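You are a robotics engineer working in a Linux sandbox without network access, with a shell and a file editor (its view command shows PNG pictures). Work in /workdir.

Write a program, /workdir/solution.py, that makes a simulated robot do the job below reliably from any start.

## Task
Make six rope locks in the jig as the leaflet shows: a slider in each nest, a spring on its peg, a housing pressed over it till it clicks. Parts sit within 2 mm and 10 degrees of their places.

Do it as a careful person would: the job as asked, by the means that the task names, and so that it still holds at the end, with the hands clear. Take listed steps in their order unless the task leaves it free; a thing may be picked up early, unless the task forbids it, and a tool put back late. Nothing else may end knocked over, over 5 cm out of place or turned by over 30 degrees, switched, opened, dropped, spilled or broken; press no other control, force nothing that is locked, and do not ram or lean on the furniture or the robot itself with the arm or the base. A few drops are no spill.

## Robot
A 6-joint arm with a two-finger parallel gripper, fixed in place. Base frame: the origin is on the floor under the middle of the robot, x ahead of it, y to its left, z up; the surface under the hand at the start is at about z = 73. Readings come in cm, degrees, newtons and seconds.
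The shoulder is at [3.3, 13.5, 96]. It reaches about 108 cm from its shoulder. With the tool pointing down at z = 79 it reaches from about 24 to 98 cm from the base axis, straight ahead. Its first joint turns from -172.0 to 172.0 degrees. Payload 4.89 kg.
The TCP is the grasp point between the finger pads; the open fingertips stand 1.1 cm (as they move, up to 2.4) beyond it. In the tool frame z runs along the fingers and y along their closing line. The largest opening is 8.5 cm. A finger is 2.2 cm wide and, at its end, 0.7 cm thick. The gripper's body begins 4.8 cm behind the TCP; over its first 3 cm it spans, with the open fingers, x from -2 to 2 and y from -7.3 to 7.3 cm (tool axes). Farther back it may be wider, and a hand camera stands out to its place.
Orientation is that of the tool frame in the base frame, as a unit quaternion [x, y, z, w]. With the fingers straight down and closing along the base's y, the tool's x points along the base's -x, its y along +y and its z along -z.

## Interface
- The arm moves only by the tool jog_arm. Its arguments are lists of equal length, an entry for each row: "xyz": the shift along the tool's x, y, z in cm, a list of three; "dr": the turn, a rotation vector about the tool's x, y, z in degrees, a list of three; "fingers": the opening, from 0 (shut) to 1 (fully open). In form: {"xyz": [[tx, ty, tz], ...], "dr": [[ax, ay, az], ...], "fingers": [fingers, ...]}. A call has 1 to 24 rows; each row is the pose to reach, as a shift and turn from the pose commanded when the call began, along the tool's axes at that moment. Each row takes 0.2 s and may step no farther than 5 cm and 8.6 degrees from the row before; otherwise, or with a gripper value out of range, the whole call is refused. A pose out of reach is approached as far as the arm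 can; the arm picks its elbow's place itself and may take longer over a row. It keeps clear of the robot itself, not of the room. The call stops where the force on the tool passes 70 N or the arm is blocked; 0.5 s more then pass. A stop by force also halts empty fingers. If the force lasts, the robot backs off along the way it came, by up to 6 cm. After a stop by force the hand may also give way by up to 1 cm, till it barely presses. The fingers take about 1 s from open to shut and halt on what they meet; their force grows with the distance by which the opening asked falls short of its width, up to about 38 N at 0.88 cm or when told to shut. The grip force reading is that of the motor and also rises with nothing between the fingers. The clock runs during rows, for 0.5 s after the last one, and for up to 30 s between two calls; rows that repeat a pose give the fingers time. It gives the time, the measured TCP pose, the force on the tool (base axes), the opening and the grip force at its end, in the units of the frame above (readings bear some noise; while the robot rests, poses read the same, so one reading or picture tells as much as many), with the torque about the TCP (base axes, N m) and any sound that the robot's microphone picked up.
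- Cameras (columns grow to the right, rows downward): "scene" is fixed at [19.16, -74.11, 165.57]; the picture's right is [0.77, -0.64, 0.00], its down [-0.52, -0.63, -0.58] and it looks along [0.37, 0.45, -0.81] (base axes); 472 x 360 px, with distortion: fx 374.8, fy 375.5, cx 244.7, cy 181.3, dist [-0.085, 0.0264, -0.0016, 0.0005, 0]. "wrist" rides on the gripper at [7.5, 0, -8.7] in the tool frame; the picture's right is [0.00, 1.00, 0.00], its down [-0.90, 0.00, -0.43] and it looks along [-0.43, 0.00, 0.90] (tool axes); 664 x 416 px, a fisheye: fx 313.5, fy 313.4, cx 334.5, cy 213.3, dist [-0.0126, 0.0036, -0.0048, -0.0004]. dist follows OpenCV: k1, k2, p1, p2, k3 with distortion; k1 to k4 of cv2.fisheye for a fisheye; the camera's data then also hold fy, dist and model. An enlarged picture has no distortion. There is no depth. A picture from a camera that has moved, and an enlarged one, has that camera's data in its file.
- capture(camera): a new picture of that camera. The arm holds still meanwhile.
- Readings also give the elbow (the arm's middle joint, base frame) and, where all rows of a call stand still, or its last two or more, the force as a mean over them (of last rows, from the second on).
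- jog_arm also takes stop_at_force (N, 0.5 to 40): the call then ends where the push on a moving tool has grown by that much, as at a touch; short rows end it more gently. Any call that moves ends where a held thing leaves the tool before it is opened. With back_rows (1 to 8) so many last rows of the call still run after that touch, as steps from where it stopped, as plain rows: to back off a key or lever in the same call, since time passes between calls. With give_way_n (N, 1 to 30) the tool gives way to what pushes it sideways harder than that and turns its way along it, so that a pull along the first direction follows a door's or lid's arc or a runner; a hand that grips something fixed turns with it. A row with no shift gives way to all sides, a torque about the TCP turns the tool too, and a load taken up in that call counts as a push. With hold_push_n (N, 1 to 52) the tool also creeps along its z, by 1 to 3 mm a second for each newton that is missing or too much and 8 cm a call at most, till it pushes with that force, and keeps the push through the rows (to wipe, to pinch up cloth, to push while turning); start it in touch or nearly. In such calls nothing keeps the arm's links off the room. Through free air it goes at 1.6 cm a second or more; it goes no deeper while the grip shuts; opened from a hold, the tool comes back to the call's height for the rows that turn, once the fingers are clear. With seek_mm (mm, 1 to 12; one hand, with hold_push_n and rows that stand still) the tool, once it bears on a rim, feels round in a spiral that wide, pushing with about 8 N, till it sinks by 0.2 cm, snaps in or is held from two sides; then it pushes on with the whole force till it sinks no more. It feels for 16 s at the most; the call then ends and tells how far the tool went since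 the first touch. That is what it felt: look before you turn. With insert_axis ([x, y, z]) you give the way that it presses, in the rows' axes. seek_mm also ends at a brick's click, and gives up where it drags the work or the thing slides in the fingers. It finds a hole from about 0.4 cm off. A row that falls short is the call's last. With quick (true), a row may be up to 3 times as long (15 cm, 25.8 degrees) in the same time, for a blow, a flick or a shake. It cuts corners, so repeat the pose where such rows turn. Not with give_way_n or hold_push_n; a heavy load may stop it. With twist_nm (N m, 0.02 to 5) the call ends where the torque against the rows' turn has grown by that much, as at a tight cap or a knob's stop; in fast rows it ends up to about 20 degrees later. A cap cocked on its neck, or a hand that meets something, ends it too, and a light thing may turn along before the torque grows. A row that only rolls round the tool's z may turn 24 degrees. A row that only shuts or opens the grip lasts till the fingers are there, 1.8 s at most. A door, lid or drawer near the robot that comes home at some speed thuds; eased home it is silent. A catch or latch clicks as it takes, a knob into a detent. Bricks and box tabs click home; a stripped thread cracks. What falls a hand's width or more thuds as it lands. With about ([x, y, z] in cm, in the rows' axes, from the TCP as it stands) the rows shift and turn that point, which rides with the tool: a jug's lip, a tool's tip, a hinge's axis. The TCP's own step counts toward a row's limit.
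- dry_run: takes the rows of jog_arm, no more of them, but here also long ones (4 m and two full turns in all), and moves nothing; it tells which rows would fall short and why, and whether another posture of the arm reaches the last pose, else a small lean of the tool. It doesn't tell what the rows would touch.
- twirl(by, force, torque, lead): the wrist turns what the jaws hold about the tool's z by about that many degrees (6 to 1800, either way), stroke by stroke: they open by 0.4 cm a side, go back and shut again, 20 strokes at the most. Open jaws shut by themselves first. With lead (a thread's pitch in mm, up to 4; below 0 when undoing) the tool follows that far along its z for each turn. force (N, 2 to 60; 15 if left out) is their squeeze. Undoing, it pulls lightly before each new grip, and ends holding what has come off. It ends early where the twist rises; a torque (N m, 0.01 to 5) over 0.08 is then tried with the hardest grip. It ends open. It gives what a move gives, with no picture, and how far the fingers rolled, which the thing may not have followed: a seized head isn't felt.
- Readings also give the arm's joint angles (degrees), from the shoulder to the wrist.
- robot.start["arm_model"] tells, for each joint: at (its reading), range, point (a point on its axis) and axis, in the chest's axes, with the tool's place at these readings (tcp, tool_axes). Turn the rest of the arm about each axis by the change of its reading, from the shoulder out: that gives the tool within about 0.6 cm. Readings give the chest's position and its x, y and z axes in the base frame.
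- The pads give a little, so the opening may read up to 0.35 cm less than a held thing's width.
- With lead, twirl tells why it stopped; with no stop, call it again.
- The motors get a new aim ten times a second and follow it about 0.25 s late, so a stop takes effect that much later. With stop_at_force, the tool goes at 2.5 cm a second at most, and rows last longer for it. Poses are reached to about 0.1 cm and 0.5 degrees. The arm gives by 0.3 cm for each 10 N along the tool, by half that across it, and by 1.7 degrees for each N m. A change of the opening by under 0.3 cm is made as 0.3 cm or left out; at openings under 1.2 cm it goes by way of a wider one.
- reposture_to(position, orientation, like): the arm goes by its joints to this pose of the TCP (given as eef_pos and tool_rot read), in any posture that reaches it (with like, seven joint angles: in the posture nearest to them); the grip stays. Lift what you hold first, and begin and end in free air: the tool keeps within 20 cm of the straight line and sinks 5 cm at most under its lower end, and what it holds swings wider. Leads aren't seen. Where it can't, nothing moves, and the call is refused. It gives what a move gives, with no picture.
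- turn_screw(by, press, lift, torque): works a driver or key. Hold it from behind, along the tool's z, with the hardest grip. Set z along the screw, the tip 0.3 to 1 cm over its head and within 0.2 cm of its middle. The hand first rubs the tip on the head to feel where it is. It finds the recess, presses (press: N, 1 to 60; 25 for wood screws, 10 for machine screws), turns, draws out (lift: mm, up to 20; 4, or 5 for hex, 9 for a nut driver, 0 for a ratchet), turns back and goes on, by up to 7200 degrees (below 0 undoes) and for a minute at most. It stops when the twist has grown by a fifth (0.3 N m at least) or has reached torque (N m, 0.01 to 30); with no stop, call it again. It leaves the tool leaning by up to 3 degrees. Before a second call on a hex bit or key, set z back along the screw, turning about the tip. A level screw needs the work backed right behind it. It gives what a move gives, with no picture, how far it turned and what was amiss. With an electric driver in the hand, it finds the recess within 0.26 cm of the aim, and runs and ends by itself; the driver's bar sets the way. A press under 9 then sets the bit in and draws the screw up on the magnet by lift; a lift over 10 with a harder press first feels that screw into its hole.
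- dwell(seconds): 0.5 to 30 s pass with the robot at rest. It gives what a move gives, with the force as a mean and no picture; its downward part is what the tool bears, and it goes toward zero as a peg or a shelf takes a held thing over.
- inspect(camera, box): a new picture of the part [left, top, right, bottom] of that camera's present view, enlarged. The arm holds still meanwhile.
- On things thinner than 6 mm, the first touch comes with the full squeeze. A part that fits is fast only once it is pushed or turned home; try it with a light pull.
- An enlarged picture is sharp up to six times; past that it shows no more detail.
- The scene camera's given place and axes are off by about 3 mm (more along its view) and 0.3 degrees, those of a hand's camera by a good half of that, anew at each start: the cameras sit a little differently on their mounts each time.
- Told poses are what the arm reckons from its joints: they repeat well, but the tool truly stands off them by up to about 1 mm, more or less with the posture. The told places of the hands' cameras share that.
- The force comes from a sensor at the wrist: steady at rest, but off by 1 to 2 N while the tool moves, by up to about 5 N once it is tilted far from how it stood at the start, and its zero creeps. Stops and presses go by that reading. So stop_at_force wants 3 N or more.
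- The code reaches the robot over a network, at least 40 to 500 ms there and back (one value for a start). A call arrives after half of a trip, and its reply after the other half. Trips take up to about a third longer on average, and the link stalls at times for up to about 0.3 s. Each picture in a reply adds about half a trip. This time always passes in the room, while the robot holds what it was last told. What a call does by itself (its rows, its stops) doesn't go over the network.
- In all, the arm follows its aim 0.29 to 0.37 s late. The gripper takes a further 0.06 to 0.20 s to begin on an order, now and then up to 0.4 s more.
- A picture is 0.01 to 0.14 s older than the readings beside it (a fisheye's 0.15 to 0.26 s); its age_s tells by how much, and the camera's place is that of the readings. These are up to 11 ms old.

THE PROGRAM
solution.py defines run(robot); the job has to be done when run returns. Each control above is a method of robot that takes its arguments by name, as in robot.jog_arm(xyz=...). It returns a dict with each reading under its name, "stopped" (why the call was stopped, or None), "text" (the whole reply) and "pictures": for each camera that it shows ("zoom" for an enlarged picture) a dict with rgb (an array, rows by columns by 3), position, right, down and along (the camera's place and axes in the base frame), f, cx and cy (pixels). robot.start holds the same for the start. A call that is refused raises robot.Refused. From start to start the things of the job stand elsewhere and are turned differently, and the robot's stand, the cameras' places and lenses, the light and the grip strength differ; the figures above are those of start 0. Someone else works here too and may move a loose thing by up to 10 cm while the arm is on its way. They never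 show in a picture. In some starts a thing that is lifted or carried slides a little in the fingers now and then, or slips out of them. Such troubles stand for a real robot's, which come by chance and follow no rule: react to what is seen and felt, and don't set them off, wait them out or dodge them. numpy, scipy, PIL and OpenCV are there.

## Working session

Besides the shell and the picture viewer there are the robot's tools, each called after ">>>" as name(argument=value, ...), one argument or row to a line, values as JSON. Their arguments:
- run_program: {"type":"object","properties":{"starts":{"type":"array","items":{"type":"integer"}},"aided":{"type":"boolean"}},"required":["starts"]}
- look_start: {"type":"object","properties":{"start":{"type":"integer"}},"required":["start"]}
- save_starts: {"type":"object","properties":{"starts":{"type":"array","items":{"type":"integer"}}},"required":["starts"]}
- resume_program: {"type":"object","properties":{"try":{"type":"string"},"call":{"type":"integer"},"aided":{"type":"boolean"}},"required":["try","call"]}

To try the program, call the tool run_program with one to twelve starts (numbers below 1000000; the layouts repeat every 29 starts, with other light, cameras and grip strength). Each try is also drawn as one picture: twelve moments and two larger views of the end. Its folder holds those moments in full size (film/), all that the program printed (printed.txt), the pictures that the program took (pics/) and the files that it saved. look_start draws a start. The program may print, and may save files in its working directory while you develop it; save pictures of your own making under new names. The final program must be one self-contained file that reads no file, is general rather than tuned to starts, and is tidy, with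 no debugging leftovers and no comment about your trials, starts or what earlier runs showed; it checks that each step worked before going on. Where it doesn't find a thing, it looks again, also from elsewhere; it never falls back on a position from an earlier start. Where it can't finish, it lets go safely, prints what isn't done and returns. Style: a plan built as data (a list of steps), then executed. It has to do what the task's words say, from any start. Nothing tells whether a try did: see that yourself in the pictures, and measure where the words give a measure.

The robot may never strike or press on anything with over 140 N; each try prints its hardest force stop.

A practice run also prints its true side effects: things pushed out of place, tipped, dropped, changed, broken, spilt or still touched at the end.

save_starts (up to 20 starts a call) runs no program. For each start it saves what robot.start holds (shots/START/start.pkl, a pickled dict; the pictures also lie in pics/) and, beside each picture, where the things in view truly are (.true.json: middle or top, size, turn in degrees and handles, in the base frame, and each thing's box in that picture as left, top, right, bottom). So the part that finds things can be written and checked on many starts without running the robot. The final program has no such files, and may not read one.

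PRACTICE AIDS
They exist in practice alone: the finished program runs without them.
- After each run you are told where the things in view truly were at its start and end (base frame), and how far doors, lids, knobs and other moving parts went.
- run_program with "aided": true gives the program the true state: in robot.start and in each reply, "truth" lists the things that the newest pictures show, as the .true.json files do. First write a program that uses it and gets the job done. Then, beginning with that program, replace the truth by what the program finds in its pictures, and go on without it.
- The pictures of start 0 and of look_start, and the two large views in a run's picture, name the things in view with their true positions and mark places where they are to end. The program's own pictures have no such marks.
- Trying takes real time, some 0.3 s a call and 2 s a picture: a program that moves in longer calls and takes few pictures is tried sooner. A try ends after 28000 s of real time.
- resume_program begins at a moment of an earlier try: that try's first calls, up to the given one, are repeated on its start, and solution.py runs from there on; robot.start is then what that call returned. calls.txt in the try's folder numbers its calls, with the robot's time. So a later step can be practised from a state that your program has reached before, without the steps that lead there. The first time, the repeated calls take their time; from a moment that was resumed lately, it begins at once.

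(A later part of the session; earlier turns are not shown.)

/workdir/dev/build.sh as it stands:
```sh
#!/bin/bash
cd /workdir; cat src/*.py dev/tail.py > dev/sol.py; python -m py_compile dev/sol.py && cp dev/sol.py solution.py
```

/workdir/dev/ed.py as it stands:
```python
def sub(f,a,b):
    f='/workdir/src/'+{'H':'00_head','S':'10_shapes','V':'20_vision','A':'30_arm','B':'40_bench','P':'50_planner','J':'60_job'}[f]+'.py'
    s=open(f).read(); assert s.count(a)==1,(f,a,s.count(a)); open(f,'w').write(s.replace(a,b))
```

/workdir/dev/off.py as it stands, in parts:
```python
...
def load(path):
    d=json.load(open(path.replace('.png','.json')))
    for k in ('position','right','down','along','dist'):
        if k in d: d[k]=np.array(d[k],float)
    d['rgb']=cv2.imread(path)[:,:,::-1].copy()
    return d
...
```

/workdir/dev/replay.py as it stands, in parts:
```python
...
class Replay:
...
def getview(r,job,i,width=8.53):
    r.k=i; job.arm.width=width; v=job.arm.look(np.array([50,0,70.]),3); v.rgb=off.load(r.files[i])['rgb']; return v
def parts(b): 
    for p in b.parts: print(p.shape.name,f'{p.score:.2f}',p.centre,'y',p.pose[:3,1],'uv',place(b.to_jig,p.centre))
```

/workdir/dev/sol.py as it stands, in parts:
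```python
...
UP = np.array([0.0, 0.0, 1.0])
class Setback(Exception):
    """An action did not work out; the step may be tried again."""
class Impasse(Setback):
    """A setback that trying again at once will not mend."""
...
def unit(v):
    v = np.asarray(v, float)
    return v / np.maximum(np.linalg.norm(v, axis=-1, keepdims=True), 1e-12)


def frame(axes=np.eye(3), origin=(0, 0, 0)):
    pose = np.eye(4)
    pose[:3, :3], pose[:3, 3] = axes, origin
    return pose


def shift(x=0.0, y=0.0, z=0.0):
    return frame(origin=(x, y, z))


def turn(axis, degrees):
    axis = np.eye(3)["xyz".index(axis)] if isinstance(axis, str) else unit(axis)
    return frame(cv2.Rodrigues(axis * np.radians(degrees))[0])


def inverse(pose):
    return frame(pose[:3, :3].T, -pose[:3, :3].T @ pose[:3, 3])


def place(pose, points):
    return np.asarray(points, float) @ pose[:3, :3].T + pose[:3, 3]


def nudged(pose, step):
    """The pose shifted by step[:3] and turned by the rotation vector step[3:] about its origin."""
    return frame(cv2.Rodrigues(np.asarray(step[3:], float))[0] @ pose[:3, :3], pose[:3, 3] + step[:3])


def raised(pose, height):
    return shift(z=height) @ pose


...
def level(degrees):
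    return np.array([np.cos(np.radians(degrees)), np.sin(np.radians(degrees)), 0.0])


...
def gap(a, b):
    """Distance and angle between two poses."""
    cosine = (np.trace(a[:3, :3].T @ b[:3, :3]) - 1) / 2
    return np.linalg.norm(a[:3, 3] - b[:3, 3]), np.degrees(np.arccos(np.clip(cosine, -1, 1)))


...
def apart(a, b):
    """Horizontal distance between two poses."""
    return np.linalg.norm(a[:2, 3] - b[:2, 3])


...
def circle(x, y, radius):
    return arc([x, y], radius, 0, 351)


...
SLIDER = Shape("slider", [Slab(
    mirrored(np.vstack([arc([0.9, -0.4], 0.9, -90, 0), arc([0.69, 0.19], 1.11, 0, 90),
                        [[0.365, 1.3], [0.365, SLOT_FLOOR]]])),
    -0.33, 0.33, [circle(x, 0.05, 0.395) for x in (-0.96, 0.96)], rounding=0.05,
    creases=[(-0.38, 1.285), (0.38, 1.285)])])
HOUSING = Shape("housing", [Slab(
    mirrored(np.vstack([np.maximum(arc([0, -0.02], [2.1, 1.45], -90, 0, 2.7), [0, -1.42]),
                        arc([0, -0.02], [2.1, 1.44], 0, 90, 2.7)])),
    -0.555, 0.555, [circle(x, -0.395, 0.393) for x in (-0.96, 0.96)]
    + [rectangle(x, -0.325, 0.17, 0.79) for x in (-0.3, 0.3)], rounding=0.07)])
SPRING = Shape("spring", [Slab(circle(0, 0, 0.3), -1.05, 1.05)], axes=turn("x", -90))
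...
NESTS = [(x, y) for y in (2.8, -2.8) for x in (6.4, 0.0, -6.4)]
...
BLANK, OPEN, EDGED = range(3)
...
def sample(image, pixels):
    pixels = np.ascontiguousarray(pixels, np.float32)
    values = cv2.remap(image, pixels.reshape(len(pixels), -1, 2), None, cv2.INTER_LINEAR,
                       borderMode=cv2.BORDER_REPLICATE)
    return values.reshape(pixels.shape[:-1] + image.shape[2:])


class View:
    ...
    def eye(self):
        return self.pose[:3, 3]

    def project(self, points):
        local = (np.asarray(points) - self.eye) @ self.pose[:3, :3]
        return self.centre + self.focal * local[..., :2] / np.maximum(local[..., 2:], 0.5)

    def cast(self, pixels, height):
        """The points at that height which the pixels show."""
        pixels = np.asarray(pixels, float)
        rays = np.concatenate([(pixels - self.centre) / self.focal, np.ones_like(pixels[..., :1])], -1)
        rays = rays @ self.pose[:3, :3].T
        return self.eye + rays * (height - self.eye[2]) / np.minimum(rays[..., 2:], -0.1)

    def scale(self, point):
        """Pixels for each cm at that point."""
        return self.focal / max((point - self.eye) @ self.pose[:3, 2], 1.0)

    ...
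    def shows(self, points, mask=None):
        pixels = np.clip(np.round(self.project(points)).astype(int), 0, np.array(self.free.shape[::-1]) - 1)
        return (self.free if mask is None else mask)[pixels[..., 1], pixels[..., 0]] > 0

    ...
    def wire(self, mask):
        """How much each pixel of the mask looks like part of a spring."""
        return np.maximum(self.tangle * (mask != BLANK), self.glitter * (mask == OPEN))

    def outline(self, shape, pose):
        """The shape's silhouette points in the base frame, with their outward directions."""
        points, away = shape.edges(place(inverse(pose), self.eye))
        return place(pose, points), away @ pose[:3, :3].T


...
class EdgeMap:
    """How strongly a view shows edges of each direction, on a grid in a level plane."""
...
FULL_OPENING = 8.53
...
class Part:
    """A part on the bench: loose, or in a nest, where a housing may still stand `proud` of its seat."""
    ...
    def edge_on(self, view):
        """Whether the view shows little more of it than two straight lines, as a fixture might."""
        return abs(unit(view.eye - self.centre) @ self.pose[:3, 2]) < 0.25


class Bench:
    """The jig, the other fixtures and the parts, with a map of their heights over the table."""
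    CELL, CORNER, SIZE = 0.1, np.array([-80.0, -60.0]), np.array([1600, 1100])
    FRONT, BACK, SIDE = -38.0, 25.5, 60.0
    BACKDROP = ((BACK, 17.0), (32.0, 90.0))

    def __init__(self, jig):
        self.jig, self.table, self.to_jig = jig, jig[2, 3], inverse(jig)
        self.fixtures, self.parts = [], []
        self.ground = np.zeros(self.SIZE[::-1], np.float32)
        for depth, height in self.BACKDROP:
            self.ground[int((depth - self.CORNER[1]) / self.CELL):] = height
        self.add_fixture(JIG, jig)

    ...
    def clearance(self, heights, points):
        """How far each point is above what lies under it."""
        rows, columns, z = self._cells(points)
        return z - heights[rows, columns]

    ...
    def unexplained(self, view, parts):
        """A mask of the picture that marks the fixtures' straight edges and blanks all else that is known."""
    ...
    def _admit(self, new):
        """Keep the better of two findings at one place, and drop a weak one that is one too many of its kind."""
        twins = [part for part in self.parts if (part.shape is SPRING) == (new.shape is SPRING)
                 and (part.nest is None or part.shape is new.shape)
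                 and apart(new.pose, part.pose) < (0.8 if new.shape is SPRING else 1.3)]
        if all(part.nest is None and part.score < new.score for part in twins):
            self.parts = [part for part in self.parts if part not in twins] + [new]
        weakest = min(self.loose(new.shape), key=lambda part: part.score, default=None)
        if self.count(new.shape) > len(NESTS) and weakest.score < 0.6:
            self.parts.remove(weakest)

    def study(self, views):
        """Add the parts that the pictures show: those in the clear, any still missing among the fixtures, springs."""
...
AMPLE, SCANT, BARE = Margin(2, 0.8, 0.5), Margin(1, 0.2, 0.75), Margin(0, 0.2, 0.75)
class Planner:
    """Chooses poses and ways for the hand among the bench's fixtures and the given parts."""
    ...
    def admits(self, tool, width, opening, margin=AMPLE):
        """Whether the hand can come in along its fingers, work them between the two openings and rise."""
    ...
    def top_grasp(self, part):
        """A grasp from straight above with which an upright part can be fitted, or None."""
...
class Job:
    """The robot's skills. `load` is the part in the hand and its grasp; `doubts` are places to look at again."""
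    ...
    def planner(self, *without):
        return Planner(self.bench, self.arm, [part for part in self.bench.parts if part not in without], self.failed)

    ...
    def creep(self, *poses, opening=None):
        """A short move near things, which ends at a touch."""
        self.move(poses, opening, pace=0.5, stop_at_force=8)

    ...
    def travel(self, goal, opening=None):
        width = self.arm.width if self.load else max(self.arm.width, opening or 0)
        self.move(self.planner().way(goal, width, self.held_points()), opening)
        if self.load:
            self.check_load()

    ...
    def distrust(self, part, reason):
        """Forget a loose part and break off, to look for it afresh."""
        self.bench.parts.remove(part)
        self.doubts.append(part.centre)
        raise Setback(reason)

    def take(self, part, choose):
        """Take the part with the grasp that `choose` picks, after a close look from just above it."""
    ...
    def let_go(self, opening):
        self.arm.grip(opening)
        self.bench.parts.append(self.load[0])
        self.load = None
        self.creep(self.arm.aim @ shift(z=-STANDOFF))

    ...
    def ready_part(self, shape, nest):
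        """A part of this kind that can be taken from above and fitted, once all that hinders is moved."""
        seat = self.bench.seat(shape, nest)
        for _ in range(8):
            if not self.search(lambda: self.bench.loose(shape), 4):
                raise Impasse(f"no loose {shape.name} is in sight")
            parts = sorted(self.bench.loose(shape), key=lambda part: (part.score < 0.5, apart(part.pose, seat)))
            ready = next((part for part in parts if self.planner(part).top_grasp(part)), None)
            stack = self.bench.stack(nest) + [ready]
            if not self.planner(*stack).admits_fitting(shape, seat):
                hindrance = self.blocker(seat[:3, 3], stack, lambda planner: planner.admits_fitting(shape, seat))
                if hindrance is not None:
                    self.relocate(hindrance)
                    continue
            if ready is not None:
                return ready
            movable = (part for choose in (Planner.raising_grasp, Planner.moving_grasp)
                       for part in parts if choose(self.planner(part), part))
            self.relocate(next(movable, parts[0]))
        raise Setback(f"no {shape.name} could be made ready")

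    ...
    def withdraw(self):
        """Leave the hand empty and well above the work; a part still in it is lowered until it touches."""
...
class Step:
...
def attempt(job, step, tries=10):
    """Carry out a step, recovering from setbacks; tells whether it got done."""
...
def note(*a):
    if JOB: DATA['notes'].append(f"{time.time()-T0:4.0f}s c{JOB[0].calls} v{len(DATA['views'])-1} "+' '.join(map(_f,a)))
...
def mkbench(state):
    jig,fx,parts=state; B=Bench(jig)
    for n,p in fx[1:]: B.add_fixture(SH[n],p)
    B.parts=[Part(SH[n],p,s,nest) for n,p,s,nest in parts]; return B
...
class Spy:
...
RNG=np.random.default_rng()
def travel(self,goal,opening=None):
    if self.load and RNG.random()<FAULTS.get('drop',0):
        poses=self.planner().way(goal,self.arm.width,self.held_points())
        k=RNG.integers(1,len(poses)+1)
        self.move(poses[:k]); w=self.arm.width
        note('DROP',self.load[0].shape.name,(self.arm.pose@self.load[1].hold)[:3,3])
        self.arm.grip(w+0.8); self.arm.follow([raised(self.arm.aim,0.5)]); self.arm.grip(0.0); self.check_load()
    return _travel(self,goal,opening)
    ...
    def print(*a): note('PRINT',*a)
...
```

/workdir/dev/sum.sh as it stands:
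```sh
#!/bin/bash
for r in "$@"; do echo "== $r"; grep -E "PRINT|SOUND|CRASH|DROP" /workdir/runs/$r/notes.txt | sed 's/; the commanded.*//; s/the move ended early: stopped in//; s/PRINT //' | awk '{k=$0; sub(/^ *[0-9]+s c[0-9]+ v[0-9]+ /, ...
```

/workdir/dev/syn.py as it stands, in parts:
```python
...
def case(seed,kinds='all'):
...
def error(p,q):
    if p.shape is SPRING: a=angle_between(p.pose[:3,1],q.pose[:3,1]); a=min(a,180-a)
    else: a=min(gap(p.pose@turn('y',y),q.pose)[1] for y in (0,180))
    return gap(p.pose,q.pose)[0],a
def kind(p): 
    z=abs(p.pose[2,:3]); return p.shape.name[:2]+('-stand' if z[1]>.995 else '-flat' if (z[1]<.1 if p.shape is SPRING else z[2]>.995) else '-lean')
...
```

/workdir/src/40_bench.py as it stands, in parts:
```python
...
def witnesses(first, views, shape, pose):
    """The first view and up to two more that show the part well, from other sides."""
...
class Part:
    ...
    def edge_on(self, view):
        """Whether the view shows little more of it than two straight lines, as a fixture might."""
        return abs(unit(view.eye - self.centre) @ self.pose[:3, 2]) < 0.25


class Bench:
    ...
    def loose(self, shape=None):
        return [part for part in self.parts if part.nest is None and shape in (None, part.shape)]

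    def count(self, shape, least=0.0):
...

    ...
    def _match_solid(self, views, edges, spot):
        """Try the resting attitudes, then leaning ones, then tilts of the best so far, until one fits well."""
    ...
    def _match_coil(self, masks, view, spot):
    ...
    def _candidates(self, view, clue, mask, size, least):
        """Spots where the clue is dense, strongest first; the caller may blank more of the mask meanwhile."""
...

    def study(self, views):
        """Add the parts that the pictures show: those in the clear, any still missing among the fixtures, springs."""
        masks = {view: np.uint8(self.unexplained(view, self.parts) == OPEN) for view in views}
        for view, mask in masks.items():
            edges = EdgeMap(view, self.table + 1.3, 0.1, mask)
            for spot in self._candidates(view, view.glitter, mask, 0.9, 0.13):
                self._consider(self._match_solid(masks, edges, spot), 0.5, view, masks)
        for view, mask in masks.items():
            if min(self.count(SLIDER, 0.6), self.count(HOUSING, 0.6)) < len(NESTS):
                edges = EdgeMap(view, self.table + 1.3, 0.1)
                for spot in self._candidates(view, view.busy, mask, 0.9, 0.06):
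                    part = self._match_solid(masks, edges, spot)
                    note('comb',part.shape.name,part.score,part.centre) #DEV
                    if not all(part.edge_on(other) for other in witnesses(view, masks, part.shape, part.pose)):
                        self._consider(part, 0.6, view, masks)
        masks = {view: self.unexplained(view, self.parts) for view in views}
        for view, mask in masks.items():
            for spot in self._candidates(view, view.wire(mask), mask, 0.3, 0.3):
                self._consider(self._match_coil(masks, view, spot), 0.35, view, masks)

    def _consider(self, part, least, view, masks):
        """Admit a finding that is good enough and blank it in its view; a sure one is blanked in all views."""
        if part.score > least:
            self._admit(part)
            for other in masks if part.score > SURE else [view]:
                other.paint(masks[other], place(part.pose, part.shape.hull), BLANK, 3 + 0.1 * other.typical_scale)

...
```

```bash
cd /workdir/dev; cat > q2.py <<'E'
from syn import *
import faulthandler; faulthandler.dump_traceback_later(60,exit=True)
t0=time.time(); sol.note=lambda *a: print(f'{time.time()-t0:.0f}:{a[2]:.2f}',end=' ',flush=True)
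b,views,new=case(1); b.study(views)
E
timeout 100 python q2.py 2>&1 | cut -c1-600
```

```text
28:0.71 30:0.26 31:0.25 32:0.00 32:0.00 33:0.20 34:0.18 36:0.23 37:0.33 39:0.29 39:0.00 41:0.45 41:0.00 42:0.27 42:0.00 44:0.20 45:0.00 46:0.20 48:0.23 49:0.00 50:0.00 51:0.26 53:0.72 55:0.26 56:0.00 58:0.31 59:0.29 Timeout (0:01:00)!
Thread 0x00007f20fc538780 (most recent call first):
  File "/workdir/dev/sol.py", line 173 in _hidden
  File "/workdir/dev/sol.py", line 207 in edges
  File "/workdir/dev/sol.py", line 232 in edges
  File "/workdir/dev/sol.py", line 386 in outline
  File "/workdir/dev/sol.py", line 428 in match
  File "/workdir/dev/sol.py", line 1051 in <genexpr>
  File "/workdir/dev/sol.py", line 1051 in _match_solid
  File "/workdir/dev/sol.py", line 1117 in study
  File "/workdir/dev/q2.py", line 4 in <module>
```

```bash
cd /workdir/dev; cat > q2.py <<'E'
from syn import *
import replay
def cands(b,view,clue,mask):
    radius,tried=0.9*view.typical_scale,np.ones_like(mask)
    small=cv2.resize(clue*(mask!=0),None,fx=.25,fy=.25,interpolation=cv2.INTER_AREA); D=cv2.resize(cv2.GaussianBlur(small,(0,0),radius/4),mask.shape[::-1])
    for _ in range(20):
        d=D*tried; r,c=np.unravel_index(d.argmax(),d.shape)
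        if d[r,c]<.02: return
        cv2.circle(tried,(int(c),int(r)),int(2.2*radius),0,-1); yield d[r,c],np.array([c,r]),view.cast([c,r],b.table+1.3)
def real25():
    run='043_start25'; r=replay.Replay(run); job=Job(r); sol.JOB[:]=[r]
    st,corr=pickle.load(open(f'st_{run}.pkl','rb')); job.arm.correction=corr; b=mkbench(st)
    return b,[replay.getview(r,job,i) for i in range(1,16)],[Part(HOUSING,shift(52.7,-29.6,74.6))]
for seed,miss in ((None,[0]),(0,[6]),(1,[6,7]),(3,[1,4]),(10,[1]),(12,[7])):
    b,views,new=real25() if seed is None else case(seed); b.parts=[p for p in b.parts if p.shape.name!='spring']+[p for k,p in enumerate(new) if k not in miss and p.shape is not SPRING]
    M={v:np.uint8(b.unexplained(v,b.parts)==OPEN) for v in views}; near=cv2.dilate(np.where(b.ground<2.5,b.ground,0),np.ones((51,51)))
    for name in ('busy','glitter','tangle'):
        C=sorted([(d,[k for k in miss if np.linalg.norm(v.project(new[k].centre)-px)/v.scale(new[k].centre)<1.6]) for v in views for d,px,sp in cands(b,v,getattr(v,name),M[v]) if 1 or b.clearance(near,sp)<.5],key=lambda c:-c[0])
        print(seed,name,len(C),f'10th {C[10][0]:.2f} 30th {C[min(30,len(C)-1)][0]:.2f}',[[(i,round(float(d),2)) for i,(d,ks) in enumerate(C) if k in ks][:4] for k in miss])
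E
timeout 300 python q2.py 2>&1 | cut -c1-200
```

```text
None busy 300 10th 0.26 30th 0.22 [[(58, 0.19), (67, 0.18), (84, 0.17), (137, 0.15)]]
None glitter 253 10th 0.16 30th 0.08 [[(12, 0.14), (13, 0.13), (20, 0.09), (21, 0.09)]]
None tangle 41 10th 0.10 30th 0.03 [[(11, 0.09), (15, 0.05), (18, 0.04)]]
0 busy 300 10th 0.34 30th 0.28 [[(129, 0.19)]]
0 glitter 283 10th 0.21 30th 0.13 [[(38, 0.11), (248, 0.03)]]
0 tangle 93 10th 0.16 30th 0.08 [[]]
1 busy 300 10th 0.39 30th 0.31 [[(9, 0.4), (11, 0.38)], [(74, 0.25), (84, 0.24), (151, 0.2), (200, 0.19)]]
1 glitter 295 10th 0.21 30th 0.14 [[(93, 0.06)], [(37, 0.12), (40, 0.11), (68, 0.08), (70, 0.08)]]
1 tangle 143 10th 0.21 30th 0.08 [[(98, 0.03)], [(29, 0.09), (31, 0.08), (37, 0.06), (39, 0.05)]]
3 busy 300 10th 0.33 30th 0.25 [[(62, 0.19), (245, 0.09)], [(35, 0.24), (50, 0.21)]]
3 glitter 270 10th 0.19 30th 0.13 [[(55, 0.08), (86, 0.06), (98, 0.05), (135, 0.04)], [(31, 0.12), (36, 0.11), (116, 0.05), (192, 0.03)]]
3 tangle 108 10th 0.15 30th 0.06 [[], [(26, 0.07)]]
10 busy 300 10th 0.35 30th 0.27 [[(0, 0.48), (4, 0.4), (5, 0.39), (26, 0.29)]]
10 glitter 259 10th 0.20 30th 0.10 [[(2, 0.25), (4, 0.23), (17, 0.18), (26, 0.11)]]
10 tangle 92 10th 0.15 30th 0.06 [[(10, 0.15), (11, 0.14), (20, 0.1), (42, 0.04)]]
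12 busy 300 10th 0.34 30th 0.25 [[(63, 0.19), (170, 0.13), (189, 0.13), (241, 0.11)]]
12 glitter 279 10th 0.21 30th 0.13 [[(35, 0.11), (43, 0.08), (71, 0.06), (84, 0.05)]]
12 tangle 96 10th 0.15 30th 0.06 [[(76, 0.02)]]
```

```bash
cd /workdir/dev; cat > e.py <<'E'
from ed import sub
s=open('/workdir/src/40_bench.py').read()
a=s.index("    def study(self, views):"); b=s.index("    def _consider(")
s=s[:a]+'''    def _covered(self, view):
        """1 where something pale hides the dark rim of a nest or of a rack's pocket."""
        shade = cv2.erode(view.image.min(2), np.ones((int(0.3 * view.typical_scale) | 1,) * 2))
        clue = np.zeros_like(shade)
        for shape, pose in self.fixtures:
            rims = [np.c_[slab.rim - 0.16 * slab.normal, np.full(len(slab.rim), slab.high)]
                    for slab in shape.seen if slab.low > 0]
            points = place(pose, np.vstack(rims + [np.zeros((0, 3))]))
            pixels = view.project(points[view.shows(points)]).astype(int)
            if len(pixels) > 100:
                values = shade[pixels[:, 1], pixels[:, 0]]
                for pixel in pixels[values > 1.5 * np.median(values) + 10]:
                    cv2.circle(clue, pixel, int(0.5 * view.typical_scale), 1, -1)
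        return clue

    def study(self, views):
        """Add the parts that the pictures show: those in the clear, any still missing among the fixtures, springs."""
        masks = {view: self.unexplained(view, self.parts) for view in views}
        for view, mask in masks.items():
            edges = EdgeMap(view, self.table + 1.3, 0.1, mask == OPEN)
            for spot in self._candidates(view, view.glitter * (mask == OPEN), mask, 0.9, 0.13):
                self._consider(self._match_solid(masks, edges, spot), 0.5, view, masks)
        for view, mask in masks.items():
            if min(self.count(SLIDER, 0.6), self.count(HOUSING, 0.6)) < len(NESTS):
                edges = EdgeMap(view, self.table + 1.3, 0.1)
                clue = np.maximum(view.glitter * (mask == OPEN), self._covered(view))
                for spot in self._candidates(view, clue, mask, 0.9, 0.11):
                    part = self._match_solid(masks, edges, spot)
                    note('comb',part.shape.name,part.score,part.centre) #DEV
                    if not all(part.edge_on(other) for other in witnesses(view, masks, part.shape, part.pose)):
                        self._consider(part, 0.6, view, masks)
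        masks = {view: self.unexplained(view, self.parts) for view in views}
        for view, mask in masks.items():
            for spot in self._candidates(view, view.wire(mask), mask, 0.3, 0.3):
                self._consider(self._match_coil(masks, view, spot), 0.35, view, masks)

'''+s[b:]
open('/workdir/src/40_bench.py','w').write(s)
E
python e.py; bash build.sh; cat > q2.py <<'E'
from syn import *
import replay
def real25():
    run='043_start25'; r=replay.Replay(run); job=Job(r); sol.JOB[:]=[r]
    st,corr=pickle.load(open(f'st_{run}.pkl','rb')); job.arm.correction=corr; b=mkbench(st); b.parts=[p for p in b.parts if p.score>.5]
    return b,[replay.getview(r,job,i) for i in range(1,16)],[Part(HOUSING,shift(52.7,-29.6,74.6)),Part(SPRING,shift(61.4,-66.8,74))]
def f(a):
    seed,miss=a; N=[]; sol.note=lambda *a: N.append(a); t=time.time()
    b,views,new=real25() if seed is None else case(seed); b.study(views); o=f'{seed} {time.time()-t:.0f}s n={len(N)} {np.round(sorted([n[2] for n in N])[::-1][:8],2)}'
    for k in miss:
        p=new[k]; q=min(b.loose(p.shape),key=lambda q:apart(p.pose,q.pose),default=None)
        if q: o+=f' | {k} {q.score:.2f} {np.round(error(p,q),1)} {q.pose[:3,1]}'
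    print(o,flush=True)
with mp.Pool(2) as P: P.map(f,((None,[0,1]),(0,[6]),(1,[6,7]),(3,[1,4,5]),(10,[1]),(12,[7]),(11,[5])),1)
E
timeout 560 python q2.py 2>&1 | cut -c1-220
```

```text
None 11s n=1 [0.79] | 0 0.79 [ 0.  85.1] [-1.    0.09  0.  ] | 1 0.61 [ 0.2 66.6] [0.08 0.4  0.91]
0 97s n=36 [0.76 0.68 0.68 0.44 0.43 0.42 0.41 0.39] | 6 0.76 [0.1 2.4] [-0.75  0.62 -0.23]
1 119s n=35 [0.76 0.74 0.72 0.71 0.69 0.68 0.67 0.65] | 6 0.73 [ 24.2 108.1] [-0.79 -0.62 -0.  ] | 7 0.74 [0.1 0.3] [ 0. -0.  1.]
10 80s n=21 [0.68 0.58 0.55 0.53 0.53 0.52 0.51 0.51] | 1 0.71 [12.6 74.7] [0. 0. 1.]
3 117s n=41 [0.79 0.68 0.68 0.68 0.61 0.54 0.5  0.5 ] | 1 0.73 [ 7.3 42.5] [-0. -0.  1.] | 4 0.79 [0.  0.1] [-0.  0. -1.] | 5 0.49 [0.2 2.3] [-0.   -0.87  0.5 ]
12 82s n=33 [0.82 0.65 0.55 0.49 0.43 0.4  0.4  0.39] | 7 0.82 [0.  0.3] [ 0. -0.  1.]
11 101s n=26 [0.73 0.62 0.59 0.52 0.48 0.34 0.32 0.3 ] | 5 0.40 [ 0.2 14.2] [0.2  0.93 0.31]
```

```bash
cd /workdir/dev; cat > q2.py <<'E'
from syn import *
def f(seed):
    N=[]
    def note(*a):
        L=sys._getframe(1).f_locals; p=L['part']
        if p.score>.5:
            W=witnesses(L['view'],L['masks'],p.shape,p.pose); v=L['view']; pts,away=v.outline(p.shape,p.pose)
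            ins=sample(v.image,v.project(pts-.12*away)).min(1)
            true=[q for q in new+real if q.shape.name==p.shape.name and gap(q.pose,p.pose)[0]<.6]
            N.append(f"   {'TRUE ' if true else 'false'} {kind(p)} {p.score:.2f} n={len(W)} face {max(abs(unit(w.eye-p.centre)@p.pose[:3,2]) for w in W):.2f} in {np.percentile(ins,[25,50])} {place(b.to_jig,p.centre).round(1)}")
    sol.note=note; b,views,new=case(seed); real=list(b.parts); sol.Bench._match_coil=lambda *a: Part(SPRING,np.eye(4),0); b.study(views)
    print(seed,'\n'+'\n'.join(N),flush=True)
with mp.Pool(2) as P: P.map(f,(0,1,3,10,12,11),1)
E
timeout 560 python q2.py 2>&1 | cut -c1-220
```

```text
0 
   TRUE  ho-lean 0.76 n=2 face 1.00 in [68.84 97.98] [-22.1  10.2   2.3]
   TRUE  sl-lean 0.68 n=3 face 0.97 in [ 28.79 112.01] [-28.8   3.9   2.2]
   TRUE  sl-lean 0.68 n=3 face 0.96 in [ 78.22 124.59] [-28.7   3.9   2.3]
1 
   TRUE  sl-stand 0.68 n=3 face 0.36 in [58.35 66.29] [6.7 2.4 3.1]
   TRUE  sl-stand 0.71 n=3 face 0.67 in [67.1  71.86] [ 8.1 -3.1  3.1]
   TRUE  sl-stand 0.72 n=3 face 0.36 in [59.6 72.6] [6.7 2.4 3.1]
   TRUE  sl-stand 0.74 n=3 face 0.39 in [ 79.53 112.23] [6.8 2.4 3.1]
   TRUE  sl-stand 0.69 n=3 face 0.58 in [ 88.21 121.39] [ 8.1 -3.2  3.1]
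   TRUE  sl-stand 0.65 n=3 face 0.58 in [80.32 81.97] [ 8.1 -3.1  3.1]
   TRUE  sl-stand 0.67 n=3 face 0.58 in [ 77.29 100.92] [ 8.  -3.1  3.1]
   false ho-lean 0.62 n=2 face 0.06 in [22.72 91.26] [-24.8  -9.5   3.4]
   TRUE  ho-stand 0.76 n=1 face 0.13 in [ 97.05 105.79] [-36.4 -19.9   1.4]
10 
   TRUE  sl-stand 0.55 n=3 face 0.63 in [57.9  66.66] [11.4 -4.4  2.8]
   TRUE  sl-stand 0.58 n=3 face 0.63 in [ 81.28 102.78] [11.4 -4.4  2.9]
   TRUE  sl-stand 0.52 n=3 face 0.63 in [68.   69.52] [11.4 -4.4  2.8]
   TRUE  sl-stand 0.53 n=3 face 0.63 in [67.53 68.82] [11.4 -4.4  2.8]
   false ho-lean 0.68 n=2 face 0.04 in [20.63 73.26] [-25.1  -7.3   3.8]
   false ho-lean 0.53 n=1 face 0.02 in [ 96.09 101.31] [-16.7  -6.8   3.1]
   false sl-lean 0.51 n=2 face 0.02 in [96.62 99.18] [-16.5  -0.5   2.7]
   false ho-lean 0.51 n=2 face 0.02 in [ 99.25 101.95] [-24.5  -8.6   3. ]
3 
   TRUE  sl-stand 0.68 n=2 face 0.23 in [ 74.57 107.47] [-21.5   4.8   3.1]
   TRUE  sl-stand 0.68 n=2 face 0.23 in [ 74.66 107.17] [-21.5   4.8   3.1]
   TRUE  sl-stand 0.79 n=2 face 0.54 in [74.78 75.63] [17.7  3.3  2.5]
   false sl-stand 0.54 n=1 face 0.01 in [20.34 22.44] [58.6 17.2  1.3]
   TRUE  sl-stand 0.68 n=2 face 0.24 in [61.5  74.42] [-21.5   4.8   3.1]
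   false ho-lean 0.61 n=1 face 0.00 in [50.81 98.33] [-17.   -7.1   2.9]
12 
   TRUE  sl-stand 0.82 n=2 face 0.30 in [59.45 65.94] [-27.9   5.3   3.1]
   false ho-lean 0.55 n=2 face 0.19 in [37.02 50.49] [-25.5  -6.1   2.8]
   false ho-lean 0.65 n=2 face 0.06 in [18.06 42.3 ] [-25.4  -6.7   3.4]
11 
   false ho-lean 0.62 n=2 face 0.03 in [18.81 19.32] [-24.4  -7.3   3.9]
   false ho-lean 0.52 n=2 face 0.02 in [ 74.17 103.67] [-16.8  -0.9   3.1]
   false ho-lean 0.59 n=1 face 0.03 in [20.56 76.34] [-18.6  -7.    3.6]
   false ho-lean 0.73 n=2 face 0.03 in [14.59 15.73] [-25.4  -7.    4. ]
```

```bash
cd /workdir/dev; cat > e.py <<'E'
from ed import sub
sub('B','''@ self.pose[:3, 2]) < 0.25
''','''@ self.pose[:3, 2]) < 0.2
''')
sub('B','''                        self._consider(part, 0.6, view, masks)''','''                        self._consider(part, 0.55, view, masks)''')
sub('B','''    """The jig, the other fixtures and the parts, with a map of their heights over the table."""
''','''    """The jig, the other fixtures and the parts, with a map of their heights over the table.

    `refuted` are findings that did not hold up at close range.
    """
''')
sub('B','''        self.fixtures, self.parts = [], []
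''','''        self.fixtures, self.parts, self.refuted = [], [], []
''')
sub('B','''        """Keep the better of two findings at one place, and drop a weak one that is one too many of its kind."""
''','''        """Keep the better of two findings at one place, and drop a weak one that is one too many of its kind."""
        new.score *= 0.8 ** sum(old.shape is new.shape and apart(old.pose, new.pose) < 0.8 for old in self.refuted)
''')
sub('B','''        if all(part.nest is None and part.score < new.score for part in twins):''','''        if new.score > 0.3 and all(part.nest is None and part.score < new.score for part in twins):''')
sub('B','''    def _covered(self, view):''','''    def refute(self, part):
        self.parts.remove(part)
        self.refuted.append(part)

    def _covered(self, view):''')
sub('J','''        self.bench.parts.remove(part)
        self.doubts.append(part.centre)
        raise Setback(reason)''','''        self.bench.refute(part)
        self.doubts.append(part.centre)
        raise Setback(reason)''')
sub('J','''        self.bench.parts.remove(part)
        self.doubts += [part.centre, self.arm.pose[:3, 3]]''','''        self.bench.refute(part)
        self.doubts += [part.centre, self.arm.pose[:3, 3]]''')
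sub('J','''                raise Impasse(f"no loose {shape.name} is in sight")
''','''                doubted, self.bench.refuted = any(part.shape is shape for part in self.bench.refuted), []
                raise (Setback if doubted else Impasse)(f"no loose {shape.name} is in sight")
''')
E
python e.py; bash build.sh; (timeout 3000 python syn.py all 25 50 > /tmp/syn1.txt 2>&1 &); cat hooks.py | head -50; cat mk.py
```

```text
import pickle, time, numpy as np
import sol
LOG=dict(views=[],truth={},notes={})
def install():
    orig=sol.Arm.look
    def look(self,point,half,blinds=(),**k):
        v=orig(self,point,half,blinds,**k)
        import inspect
        LOG['views'].append(dict(tag=inspect.stack()[1].function,tool=v.tool,width=self.width,corr=self.correction.copy(),point=np.array(point),free=np.packbits(v.free)))
        return v
    sol.Arm.look=look
def note_truth(r):
    for t in r.get('truth',[]) or []: LOG['truth'][(t['name'],tuple(t['centre']))]=t
def save(): pickle.dump(LOG,open('log.pkl','wb'))
class Spy:
    def __init__(s,robot): s._r=robot; s.start=robot.start; s.Refused=robot.Refused; note_truth(robot.start); s.n=0
    def __getattr__(s,k):
        f=getattr(s._r,k)
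        def g(**a):
            r=f(**a); s.n+=1; note_truth(r); s.last=r; return r
        return g
import sys,subprocess
subprocess.run(['bash','/workdir/dev/build.sh'])
s=open('/workdir/dev/sol.py').read().replace('#INJECT',open(sys.argv[1]).read()); open('/workdir/solution.py','w').write(s)
```

```bash
cd /workdir/dev; cat > x_scatter.py <<'E'
_job_run=run
def _scatter_one(job,shape):
    b=job.bench; low=np.where(b.ground<2.5,b.ground,0); near=cv2.dilate(low,np.ones((15,15))); edge=near-cv2.erode(low,np.ones((9,9)))
    easy=[p for p in b.loose(shape) if b.clearance(near,p.centre*[1,1,0]+b.table*UP)>-.5 and (shape is HOUSING or job.planner(p).top_grasp(p))]
    if not easy: return
    part=easy[RNG.integers(len(easy))]
    g=job.take(part,Planner.cramped_grasp if shape is HOUSING else Planner.top_grasp); pl=job.planner(); R0=frame((g.tool@g.hold)[:3,:3])
    for _ in range(3000):
        uv=RNG.uniform([-14,-8],[14,8]) if RNG.random()<.45 else RNG.uniform([-32,-12],[40,12])
        goal=b.jig@shift(*uv)@turn('z',RNG.uniform(0,360))@R0
        if b.clearance(edge,goal[:3,3])>-.3 or any(apart(goal,o.pose)<4 for o in b.parts): continue
        if RNG.random()<(.5 if shape is SPRING else .25): goal=nudged(goal,np.r_[0,0,0,level(RNG.uniform(0,360))*np.radians(RNG.uniform(15,30))])
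        c=b.clearance(b.ground,place(goal,shape.cloud)).min()
        ok=[t for t in (raised(goal,h-c)@inverse(g.hold) for h in (.15,.4,.7,1)) if pl.admits(t,g.width,g.width+1.6,SCANT)] if c>-4.5 else []
        if ok: break
    tool=ok[0]; job.travel(raised(tool,3)); job.creep(tool); part.pose,part.nest=tool@g.hold,99
    note('SCATTER',shape.name,place(b.to_jig,part.centre)); job.let_go(g.width+1.6)
def run(robot):
    job=Job(robot); home=job.arm.pose
    for a in (job.find_jig,job.find_parts): attempt(job,Step('pre',a))
    for shape in (SLIDER,SPRING,HOUSING)*4: attempt(job,Step('pre',_scatter_one,(job,shape)),2)
    job.withdraw(); job.travel(home,FULL_OPENING); note('PRINT','---- scattered')
    _job_run(robot)
E
python mk.py x_scatter.py; sleep 540; cat /tmp/syn1.txt
```

```text
(no output)
```

```bash
for i in $(seq 57); do [ -s /tmp/syn1.txt ] && break; sleep 10; done; cat /tmp/syn1.txt
```

```text
(no output)
```

```bash
for i in $(seq 57); do [ -s /tmp/syn1.txt ] && break; sleep 10; done; cat /tmp/syn1.txt
```

```text
time mean 97 max 144
ho-flat {'ok': 24} 
ho-lean {'ok': 45, 'extra': 1} 43:-1(0.56,2.1,0)
ho-stand {'ok': 6, 'extra': 2} 47:-1(0.58,21.5,0) 49:-1(0.61,5.3,0)
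sl-flat {'ok': 23} 
sl-lean {'off': 1, 'ok': 25, 'extra': 1} 25:1(0.60,0.1,176) 49:-1(0.56,2.1,0)
sl-stand {'ok': 25, 'extra': 1, 'off': 1} 28:-1(0.54,29.8,0) 48:7(0.79,0.6,0)
sp-flat {'ok': 19, 'off': 3} 29:5(0.59,0.4,18) 45:8(0.41,0.8,90) 49:2(0.46,0.4,4)
sp-lean {'ok': 1} 
sp-stand {'ok': 51, 'extra': 4, 'miss': 1} 26:-1(0.37,3.1,0) 27:-1(0.37,3.6,0) 27:-1(0.37,5.2,0) 32:8 38:-1(0.40,3.9,0)
```

```bash
cd /workdir/dev; cat > e.py <<'E'
from ed import sub
sub('B','''weakest.score < 0.6:''','''weakest.score < 0.65:''')
E
python e.py; python mk.py x_scatter.py
```

```text
(no output)
```

>>> run_program(
  starts=[54,55,100,101],
  aided=true,
)

```text
start 54: the program ran to its end; ended at 560 s after 276 calls; force stops 10, the hardest at 89 N; side effects: none; picture: runs/045_start54/film.png
truly, at the start (base frame, cm): rope lock slider middle [71.8, -37.0, 74.3], turned 165.0 degrees; rope lock slider middle [44.4, -69.9, 74.3], turned 121.0 degrees; rope lock spring middle [45.8, -54.3, 74.0], turned -170.0 degrees; rope lock slider middle [71.4, -65.9, 74.3], turned -120.0 degrees; rope lock slider middle [72.7, -55.6, 74.3], turned -34.0 degrees; rope lock spring middle [45.8, -37.8, 74.0], turned 152.0 degrees; rope lock slider middle [55.6, -55.7, 75.5], turned -165.0 degrees; rope lock spring middle [60.7, -69.0, 74.0], turned -75.0 degrees; rope lock slider middle [56.1, -72.5, 74.3], turned -65.0 degrees; rope lock spring middle [66.2, -73.3, 74.0], turned 88.0 degrees; rope lock housing middle [69.6, -31.4, 73.6], turned 164.0 degrees; rope lock housing middle [68.4, -23.9, 73.6], turned -124.0 degrees; rope lock housing middle [43.8, -32.9, 73.6], turned 25.0 degrees; rope lock housing middle [52.7, -29.6, 74.6], turned -95.0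 degrees; rope lock housing middle [63.4, -25.4, 74.6], turned -147.0 degrees; rope lock housing middle [54.7, -15.4, 74.1], turned 98.0 degrees
truly, at the end (base frame, cm): rope lock slider middle [71.8, -37.0, 74.3], turned 165.0 degrees; rope lock spring middle [73.0, -51.5, 74.0], turned -16.0 degrees; rope lock slider middle [44.4, -69.9, 74.3], turned 121.0 degrees; rope lock spring middle [45.8, -54.3, 74.0], turned -170.0 degrees; rope lock slider middle [71.4, -65.9, 74.3], turned -120.0 degrees; rope lock spring middle [61.3, -66.8, 74.1], turned -25.0 degrees; rope lock slider middle [72.7, -55.6, 74.3], turned -34.0 degrees; rope lock spring middle [45.8, -37.8, 74.0], turned 152.0 degrees; rope lock slider middle [55.6, -55.7, 75.5], turned -165.0 degrees; rope lock spring middle [60.7, -69.0, 74.0], turned -75.0 degrees; rope lock slider middle [56.1, -72.5, 74.3], turned -65.0 degrees; rope lock spring middle [66.2, -73.3, 74.0], turned 88.0 degrees; rope lock housing middle [69.6, -31.4, 73.6], turned 164.0 degrees; rope lock housing middle [68.4, -23.9, 73.6], turned -124.0 degrees; rope lock housing middle [43.8, -32.9, 73.6], turned 25.0 degrees; rope lock housing middle [52.7, -29.6, 74.6], turned -95.0 degrees
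294 MB; 31 setbacks;  476s c276 v119 PRINT Not fitted: slider 1, slider 2, slider 3, slider 4, slider 5, slider 6, spring 1, spring

start 55: the program ran to its end; ended at 2110 s after 769 calls; force stops 0; side effects: none; picture: runs/045_start55/film.png
truly, at the start (base frame, cm): rope lock slider middle [70.7, -58.7, 74.3], turned -5.0 degrees; rope lock spring middle [50.2, -67.1, 74.0], turned -17.0 degrees; rope lock slider middle [72.6, -32.4, 74.3], turned -64.0 degrees; rope lock spring middle [51.2, -42.2, 73.3], turned 103.0 degrees; rope lock slider middle [78.7, -63.5, 74.3], turned 28.0 degrees; rope lock spring middle [53.0, -72.3, 74.0], turned 107.0 degrees; rope lock slider middle [53.7, -41.4, 73.3], turned 133.0 degrees; rope lock spring middle [58.9, -72.2, 74.0], turned 160.0 degrees; rope lock slider middle [67.0, -25.1, 75.3], turned -158.0 degrees; rope lock spring middle [77.6, -37.1, 74.0], turned -178.0 degrees; rope lock slider middle [65.9, -71.8, 74.3], turned -50.0 degrees; rope lock housing middle [44.2, -30.4, 73.6], turned -38.0 degrees; rope lock housing middle [50.1, -38.1, 73.6], turned 88.0 degrees; rope lock housing middle [57.7, -24.6, 74.6], turned 71.0 degrees; rope lock housing middle [56.9, 4.1, 73.6], turned -71.0 degrees; rope lock housing middle [45.1, -18.8, 73.6], turned 100.0 degrees
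truly, at the end (base frame, cm): rope lock slider middle [65.8, -29.1, 75.3], turned -90.0 degrees; rope lock spring middle [65.8, -22.7, 76.4], turned -71.0 degrees; rope lock slider middle [65.8, -22.7, 75.3], turned -90.0 degrees; rope lock slider middle [60.2, -22.6, 75.3], turned 90.0 degrees; rope lock spring middle [60.2, -22.7, 76.4], turned 34.0 degrees; rope lock housing middle [60.2, -35.5, 76.3], turned -90.0 degrees; rope lock housing middle [60.2, -22.6, 76.3], turned 90.0 degrees; rope lock housing middle [60.2, -29.0, 76.3], turned 90.0 degrees; rope lock housing middle [65.8, -35.4, 76.3], turned 90.0 degrees; rope lock housing middle [65.8, -22.7, 76.3], turned 90.0 degrees; rope lock housing middle [65.8, -29.1, 76.3], turned 90.0 degrees; housing rack middle [63.0, -6.5, 73.9], turned -90.0 degrees; slider rack middle [60.8, -51.8, 73.9], turned -91.0 degrees; rope lock leaflet middle [90.5, -29.8, 86.3], turned -91.0 degrees; spring rack middle [63.0, -64.0, 73.9], turned -90.0 degrees
498 MB; 2 setbacks; 1736s c769 v147 PRINT Six rope locks are assembled.

start 100: the program ran to its end; ended at 2108 s after 773 calls; force stops 0; side effects: none; picture: runs/045_start100/film.png
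truly, at the start (base frame, cm): rope lock slider middle [63.0, -36.7, 75.3], turned -36.0 degrees; rope lock slider middle [45.7, -61.4, 74.3], turned 57.0 degrees; rope lock slider middle [51.1, -38.1, 74.3], turned 113.0 degrees; rope lock slider middle [72.1, -37.3, 73.3], turned 49.0 degrees; rope lock slider middle [68.2, -47.7, 73.3], turned -173.0 degrees; rope lock slider middle [55.8, -46.9, 74.3], turned 178.0 degrees; rope lock housing middle [70.3, -32.0, 74.1], turned -119.0 degrees; rope lock housing middle [49.2, -24.6, 73.6], turned 90.0 degrees; rope lock housing middle [39.8, -16.2, 73.6], turned 88.0 degrees; rope lock housing middle [54.5, -31.8, 73.6], turned -30.0 degrees; rope lock housing middle [62.8, -25.7, 74.6], turned -115.0 degrees; rope lock housing middle [58.7, -22.6, 74.7], turned -100.0 degrees; slider rack middle [63.0, -56.5, 73.9], turned -90.0 degrees
truly, at the end (base frame, cm): rope lock spring middle [60.2, -27.6, 76.4], turned 57.0 degrees; rope lock spring middle [65.8, -27.7, 76.4], turned -75.0 degrees; rope lock slider middle [65.8, -27.6, 75.3], turned -90.0 degrees; rope lock slider middle [60.2, -27.6, 75.3], turned 90.0 degrees; rope lock housing middle [60.2, -40.3, 76.3], turned 90.0 degrees; rope lock housing middle [60.2, -27.6, 76.3], turned -90.0 degrees; rope lock housing middle [65.8, -34.0, 76.3], turned -90.0 degrees; rope lock housing middle [65.8, -27.6, 76.3], turned -90.0 degrees; rope lock housing middle [60.2, -34.0, 76.3], turned 90.0 degrees; rope lock housing middle [65.8, -40.4, 76.3], turned -90.0 degrees; rope lock leaflet middle [86.6, -33.1, 86.3], turned -91.0 degrees; housing rack middle [63.0, -11.5, 73.9], turned -90.0 degrees; slider rack middle [63.0, -56.5, 73.9], turned -90.0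 degrees; spring rack middle [65.3, -67.8, 73.9], turned -90.0 degrees
499 MB; 3 setbacks; 1774s c773 v150 PRINT Six rope locks are assembled.

start 101: the program ran to its end; ended at 1429 s after 411 calls; force stops 31, the hardest at 116 N; side effects: none; picture: runs/045_start101/film.png
truly, at the start (base frame, cm): rope lock slider middle [51.8, -45.2, 74.3], turned 160.0 degrees; rope lock slider middle [63.4, -37.2, 75.3], turned -41.0 degrees; rope lock slider middle [72.3, -69.9, 74.3], turned -37.0 degrees; rope lock slider middle [72.2, -32.9, 74.3], turned 12.0 degrees; rope lock spring middle [54.8, -40.0, 74.0], turned 115.0 degrees; rope lock slider middle [76.7, -21.7, 74.3], turned -13.0 degrees; rope lock slider middle [47.6, -59.6, 74.3], turned 28.0 degrees; rope lock housing middle [64.7, 0.0, 74.8], turned -90.0 degrees; rope lock housing middle [72.5, -23.1, 73.6], turned -91.0 degrees; rope lock housing middle [61.7, -17.5, 74.6], turned -41.0 degrees; rope lock housing middle [36.9, -23.8, 73.6], turned -76.0 degrees; rope lock housing middle [54.9, -21.7, 73.6], turned -76.0 degrees; rope lock housing middle [76.5, -11.7, 73.6], turned 113.0 degrees; slider rack middle [60.8, -51.1, 73.9], turned -103.0 degrees; spring rack middle [63.0, -64.0, 73.9], turned -90.0 degrees
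truly, at the end (base frame, cm): rope lock slider middle [51.8, -45.2, 74.3], turned 160.0 degrees; rope lock spring middle [64.2, -60.0, 73.3], turned 177.0 degrees; rope lock slider middle [63.4, -37.2, 75.3], turned -41.0 degrees; rope lock spring middle [69.7, -63.6, 75.2], turned -45.0 degrees; rope lock slider middle [72.3, -69.9, 74.3], turned -37.0 degrees; rope lock spring middle [59.4, -68.1, 74.0], turned -153.0 degrees; rope lock slider middle [72.2, -32.9, 74.3], turned 12.0 degrees; rope lock spring middle [54.8, -40.0, 74.0], turned 115.0 degrees; rope lock slider middle [76.7, -21.7, 74.3], turned -13.0 degrees; rope lock spring middle [68.6, -69.7, 74.0], turned -119.0 degrees; rope lock slider middle [47.6, -59.6, 74.3], turned 28.0 degrees; rope lock spring middle [75.6, -62.5, 74.0], turned 25.0 degrees; rope lock housing middle [64.7, 0.0, 74.8], turned -90.0 degrees; rope lock housing middle [72.5, -23.1, 73.6], turned -91.0 degrees; rope lock housing middle [61.7, -17.5, 74.6], turned -41.0 degrees; rope lock housing middle [36.9, -23.8, 73.6], turned -76.0 degrees
279 MB; 55 setbacks; 3105s c411 v175 PRINT Not fitted: slider 1, slider 2, slider 3, slider 4, slider 5, slider 6, spring 1, spring
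```

```bash
cd /workdir/dev; N=22 bash sum.sh $(cd ../runs; ls -d 044_*)
```

```text
ls: cannot access '044_*': No such file or directory
```

```bash
cd /workdir/dev; ls ../runs | tail -8; for r in 045_start54 045_start101; do echo == $r; head -16 ../runs/$r/notes.txt | cut -c1-220; done; N=10 bash sum.sh 045_start55 045_start100
```

```text
043_start26
043_start27
043_start28
043_start99
045_start100
045_start101
045_start54
045_start55
== 045_start54
   5s c3 v0 jig 0.06
   8s c5 v1 jig 0.22
  11s c7 v2 jig 0.04
  11s c7 v2 PRINT pre: the jig is not in sight
  15s c10 v3 jig 0.12
  17s c12 v4 jig 0.21
  21s c14 v5 jig 0.09
  21s c14 v5 PRINT pre: the jig is not in sight
  24s c17 v6 jig 0.12
  27s c19 v7 jig 0.10
  30s c21 v8 jig 0.07
  30s c21 v8 PRINT pre: the jig is not in sight
  33s c24 v9 jig 0.12
  36s c26 v10 jig 0.21
  39s c28 v11 jig 0.05
  39s c28 v11 PRINT pre: the jig is not in sight
== 045_start101
   4s c3 v0 jig 0.08
   8s c5 v1 jig 0.15
  11s c7 v2 jig 0.05
  11s c7 v2 PRINT pre: the jig is not in sight
  14s c10 v3 jig 0.06
  17s c12 v4 jig 0.09
  21s c14 v5 jig 0.07
  21s c14 v5 PRINT pre: the jig is not in sight
  25s c17 v6 jig 0.05
  28s c19 v7 jig 0.16
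  31s c21 v8 jig 0.07
  31s c21 v8 PRINT pre: the jig is not in sight
  34s c24 v9 jig 0.09
  37s c26 v10 jig 0.18
  40s c28 v11 jig 0.05
  40s c28 v11 PRINT pre: the jig is not in sight
== 045_start55
 362s c150 v25 ---- scattered
1165s c481 v92 fit spring 4: the spring is not as it was seen before
1736s c769 v147 Six rope locks are assembled.
== 045_start100
 277s c102 v22 pre: the slider is not as it was seen before
 324s c121 v26 pre: the housing is not as it was seen before
 437s c158 v31 ---- scattered
1774s c773 v150 Six rope locks are assembled.
```

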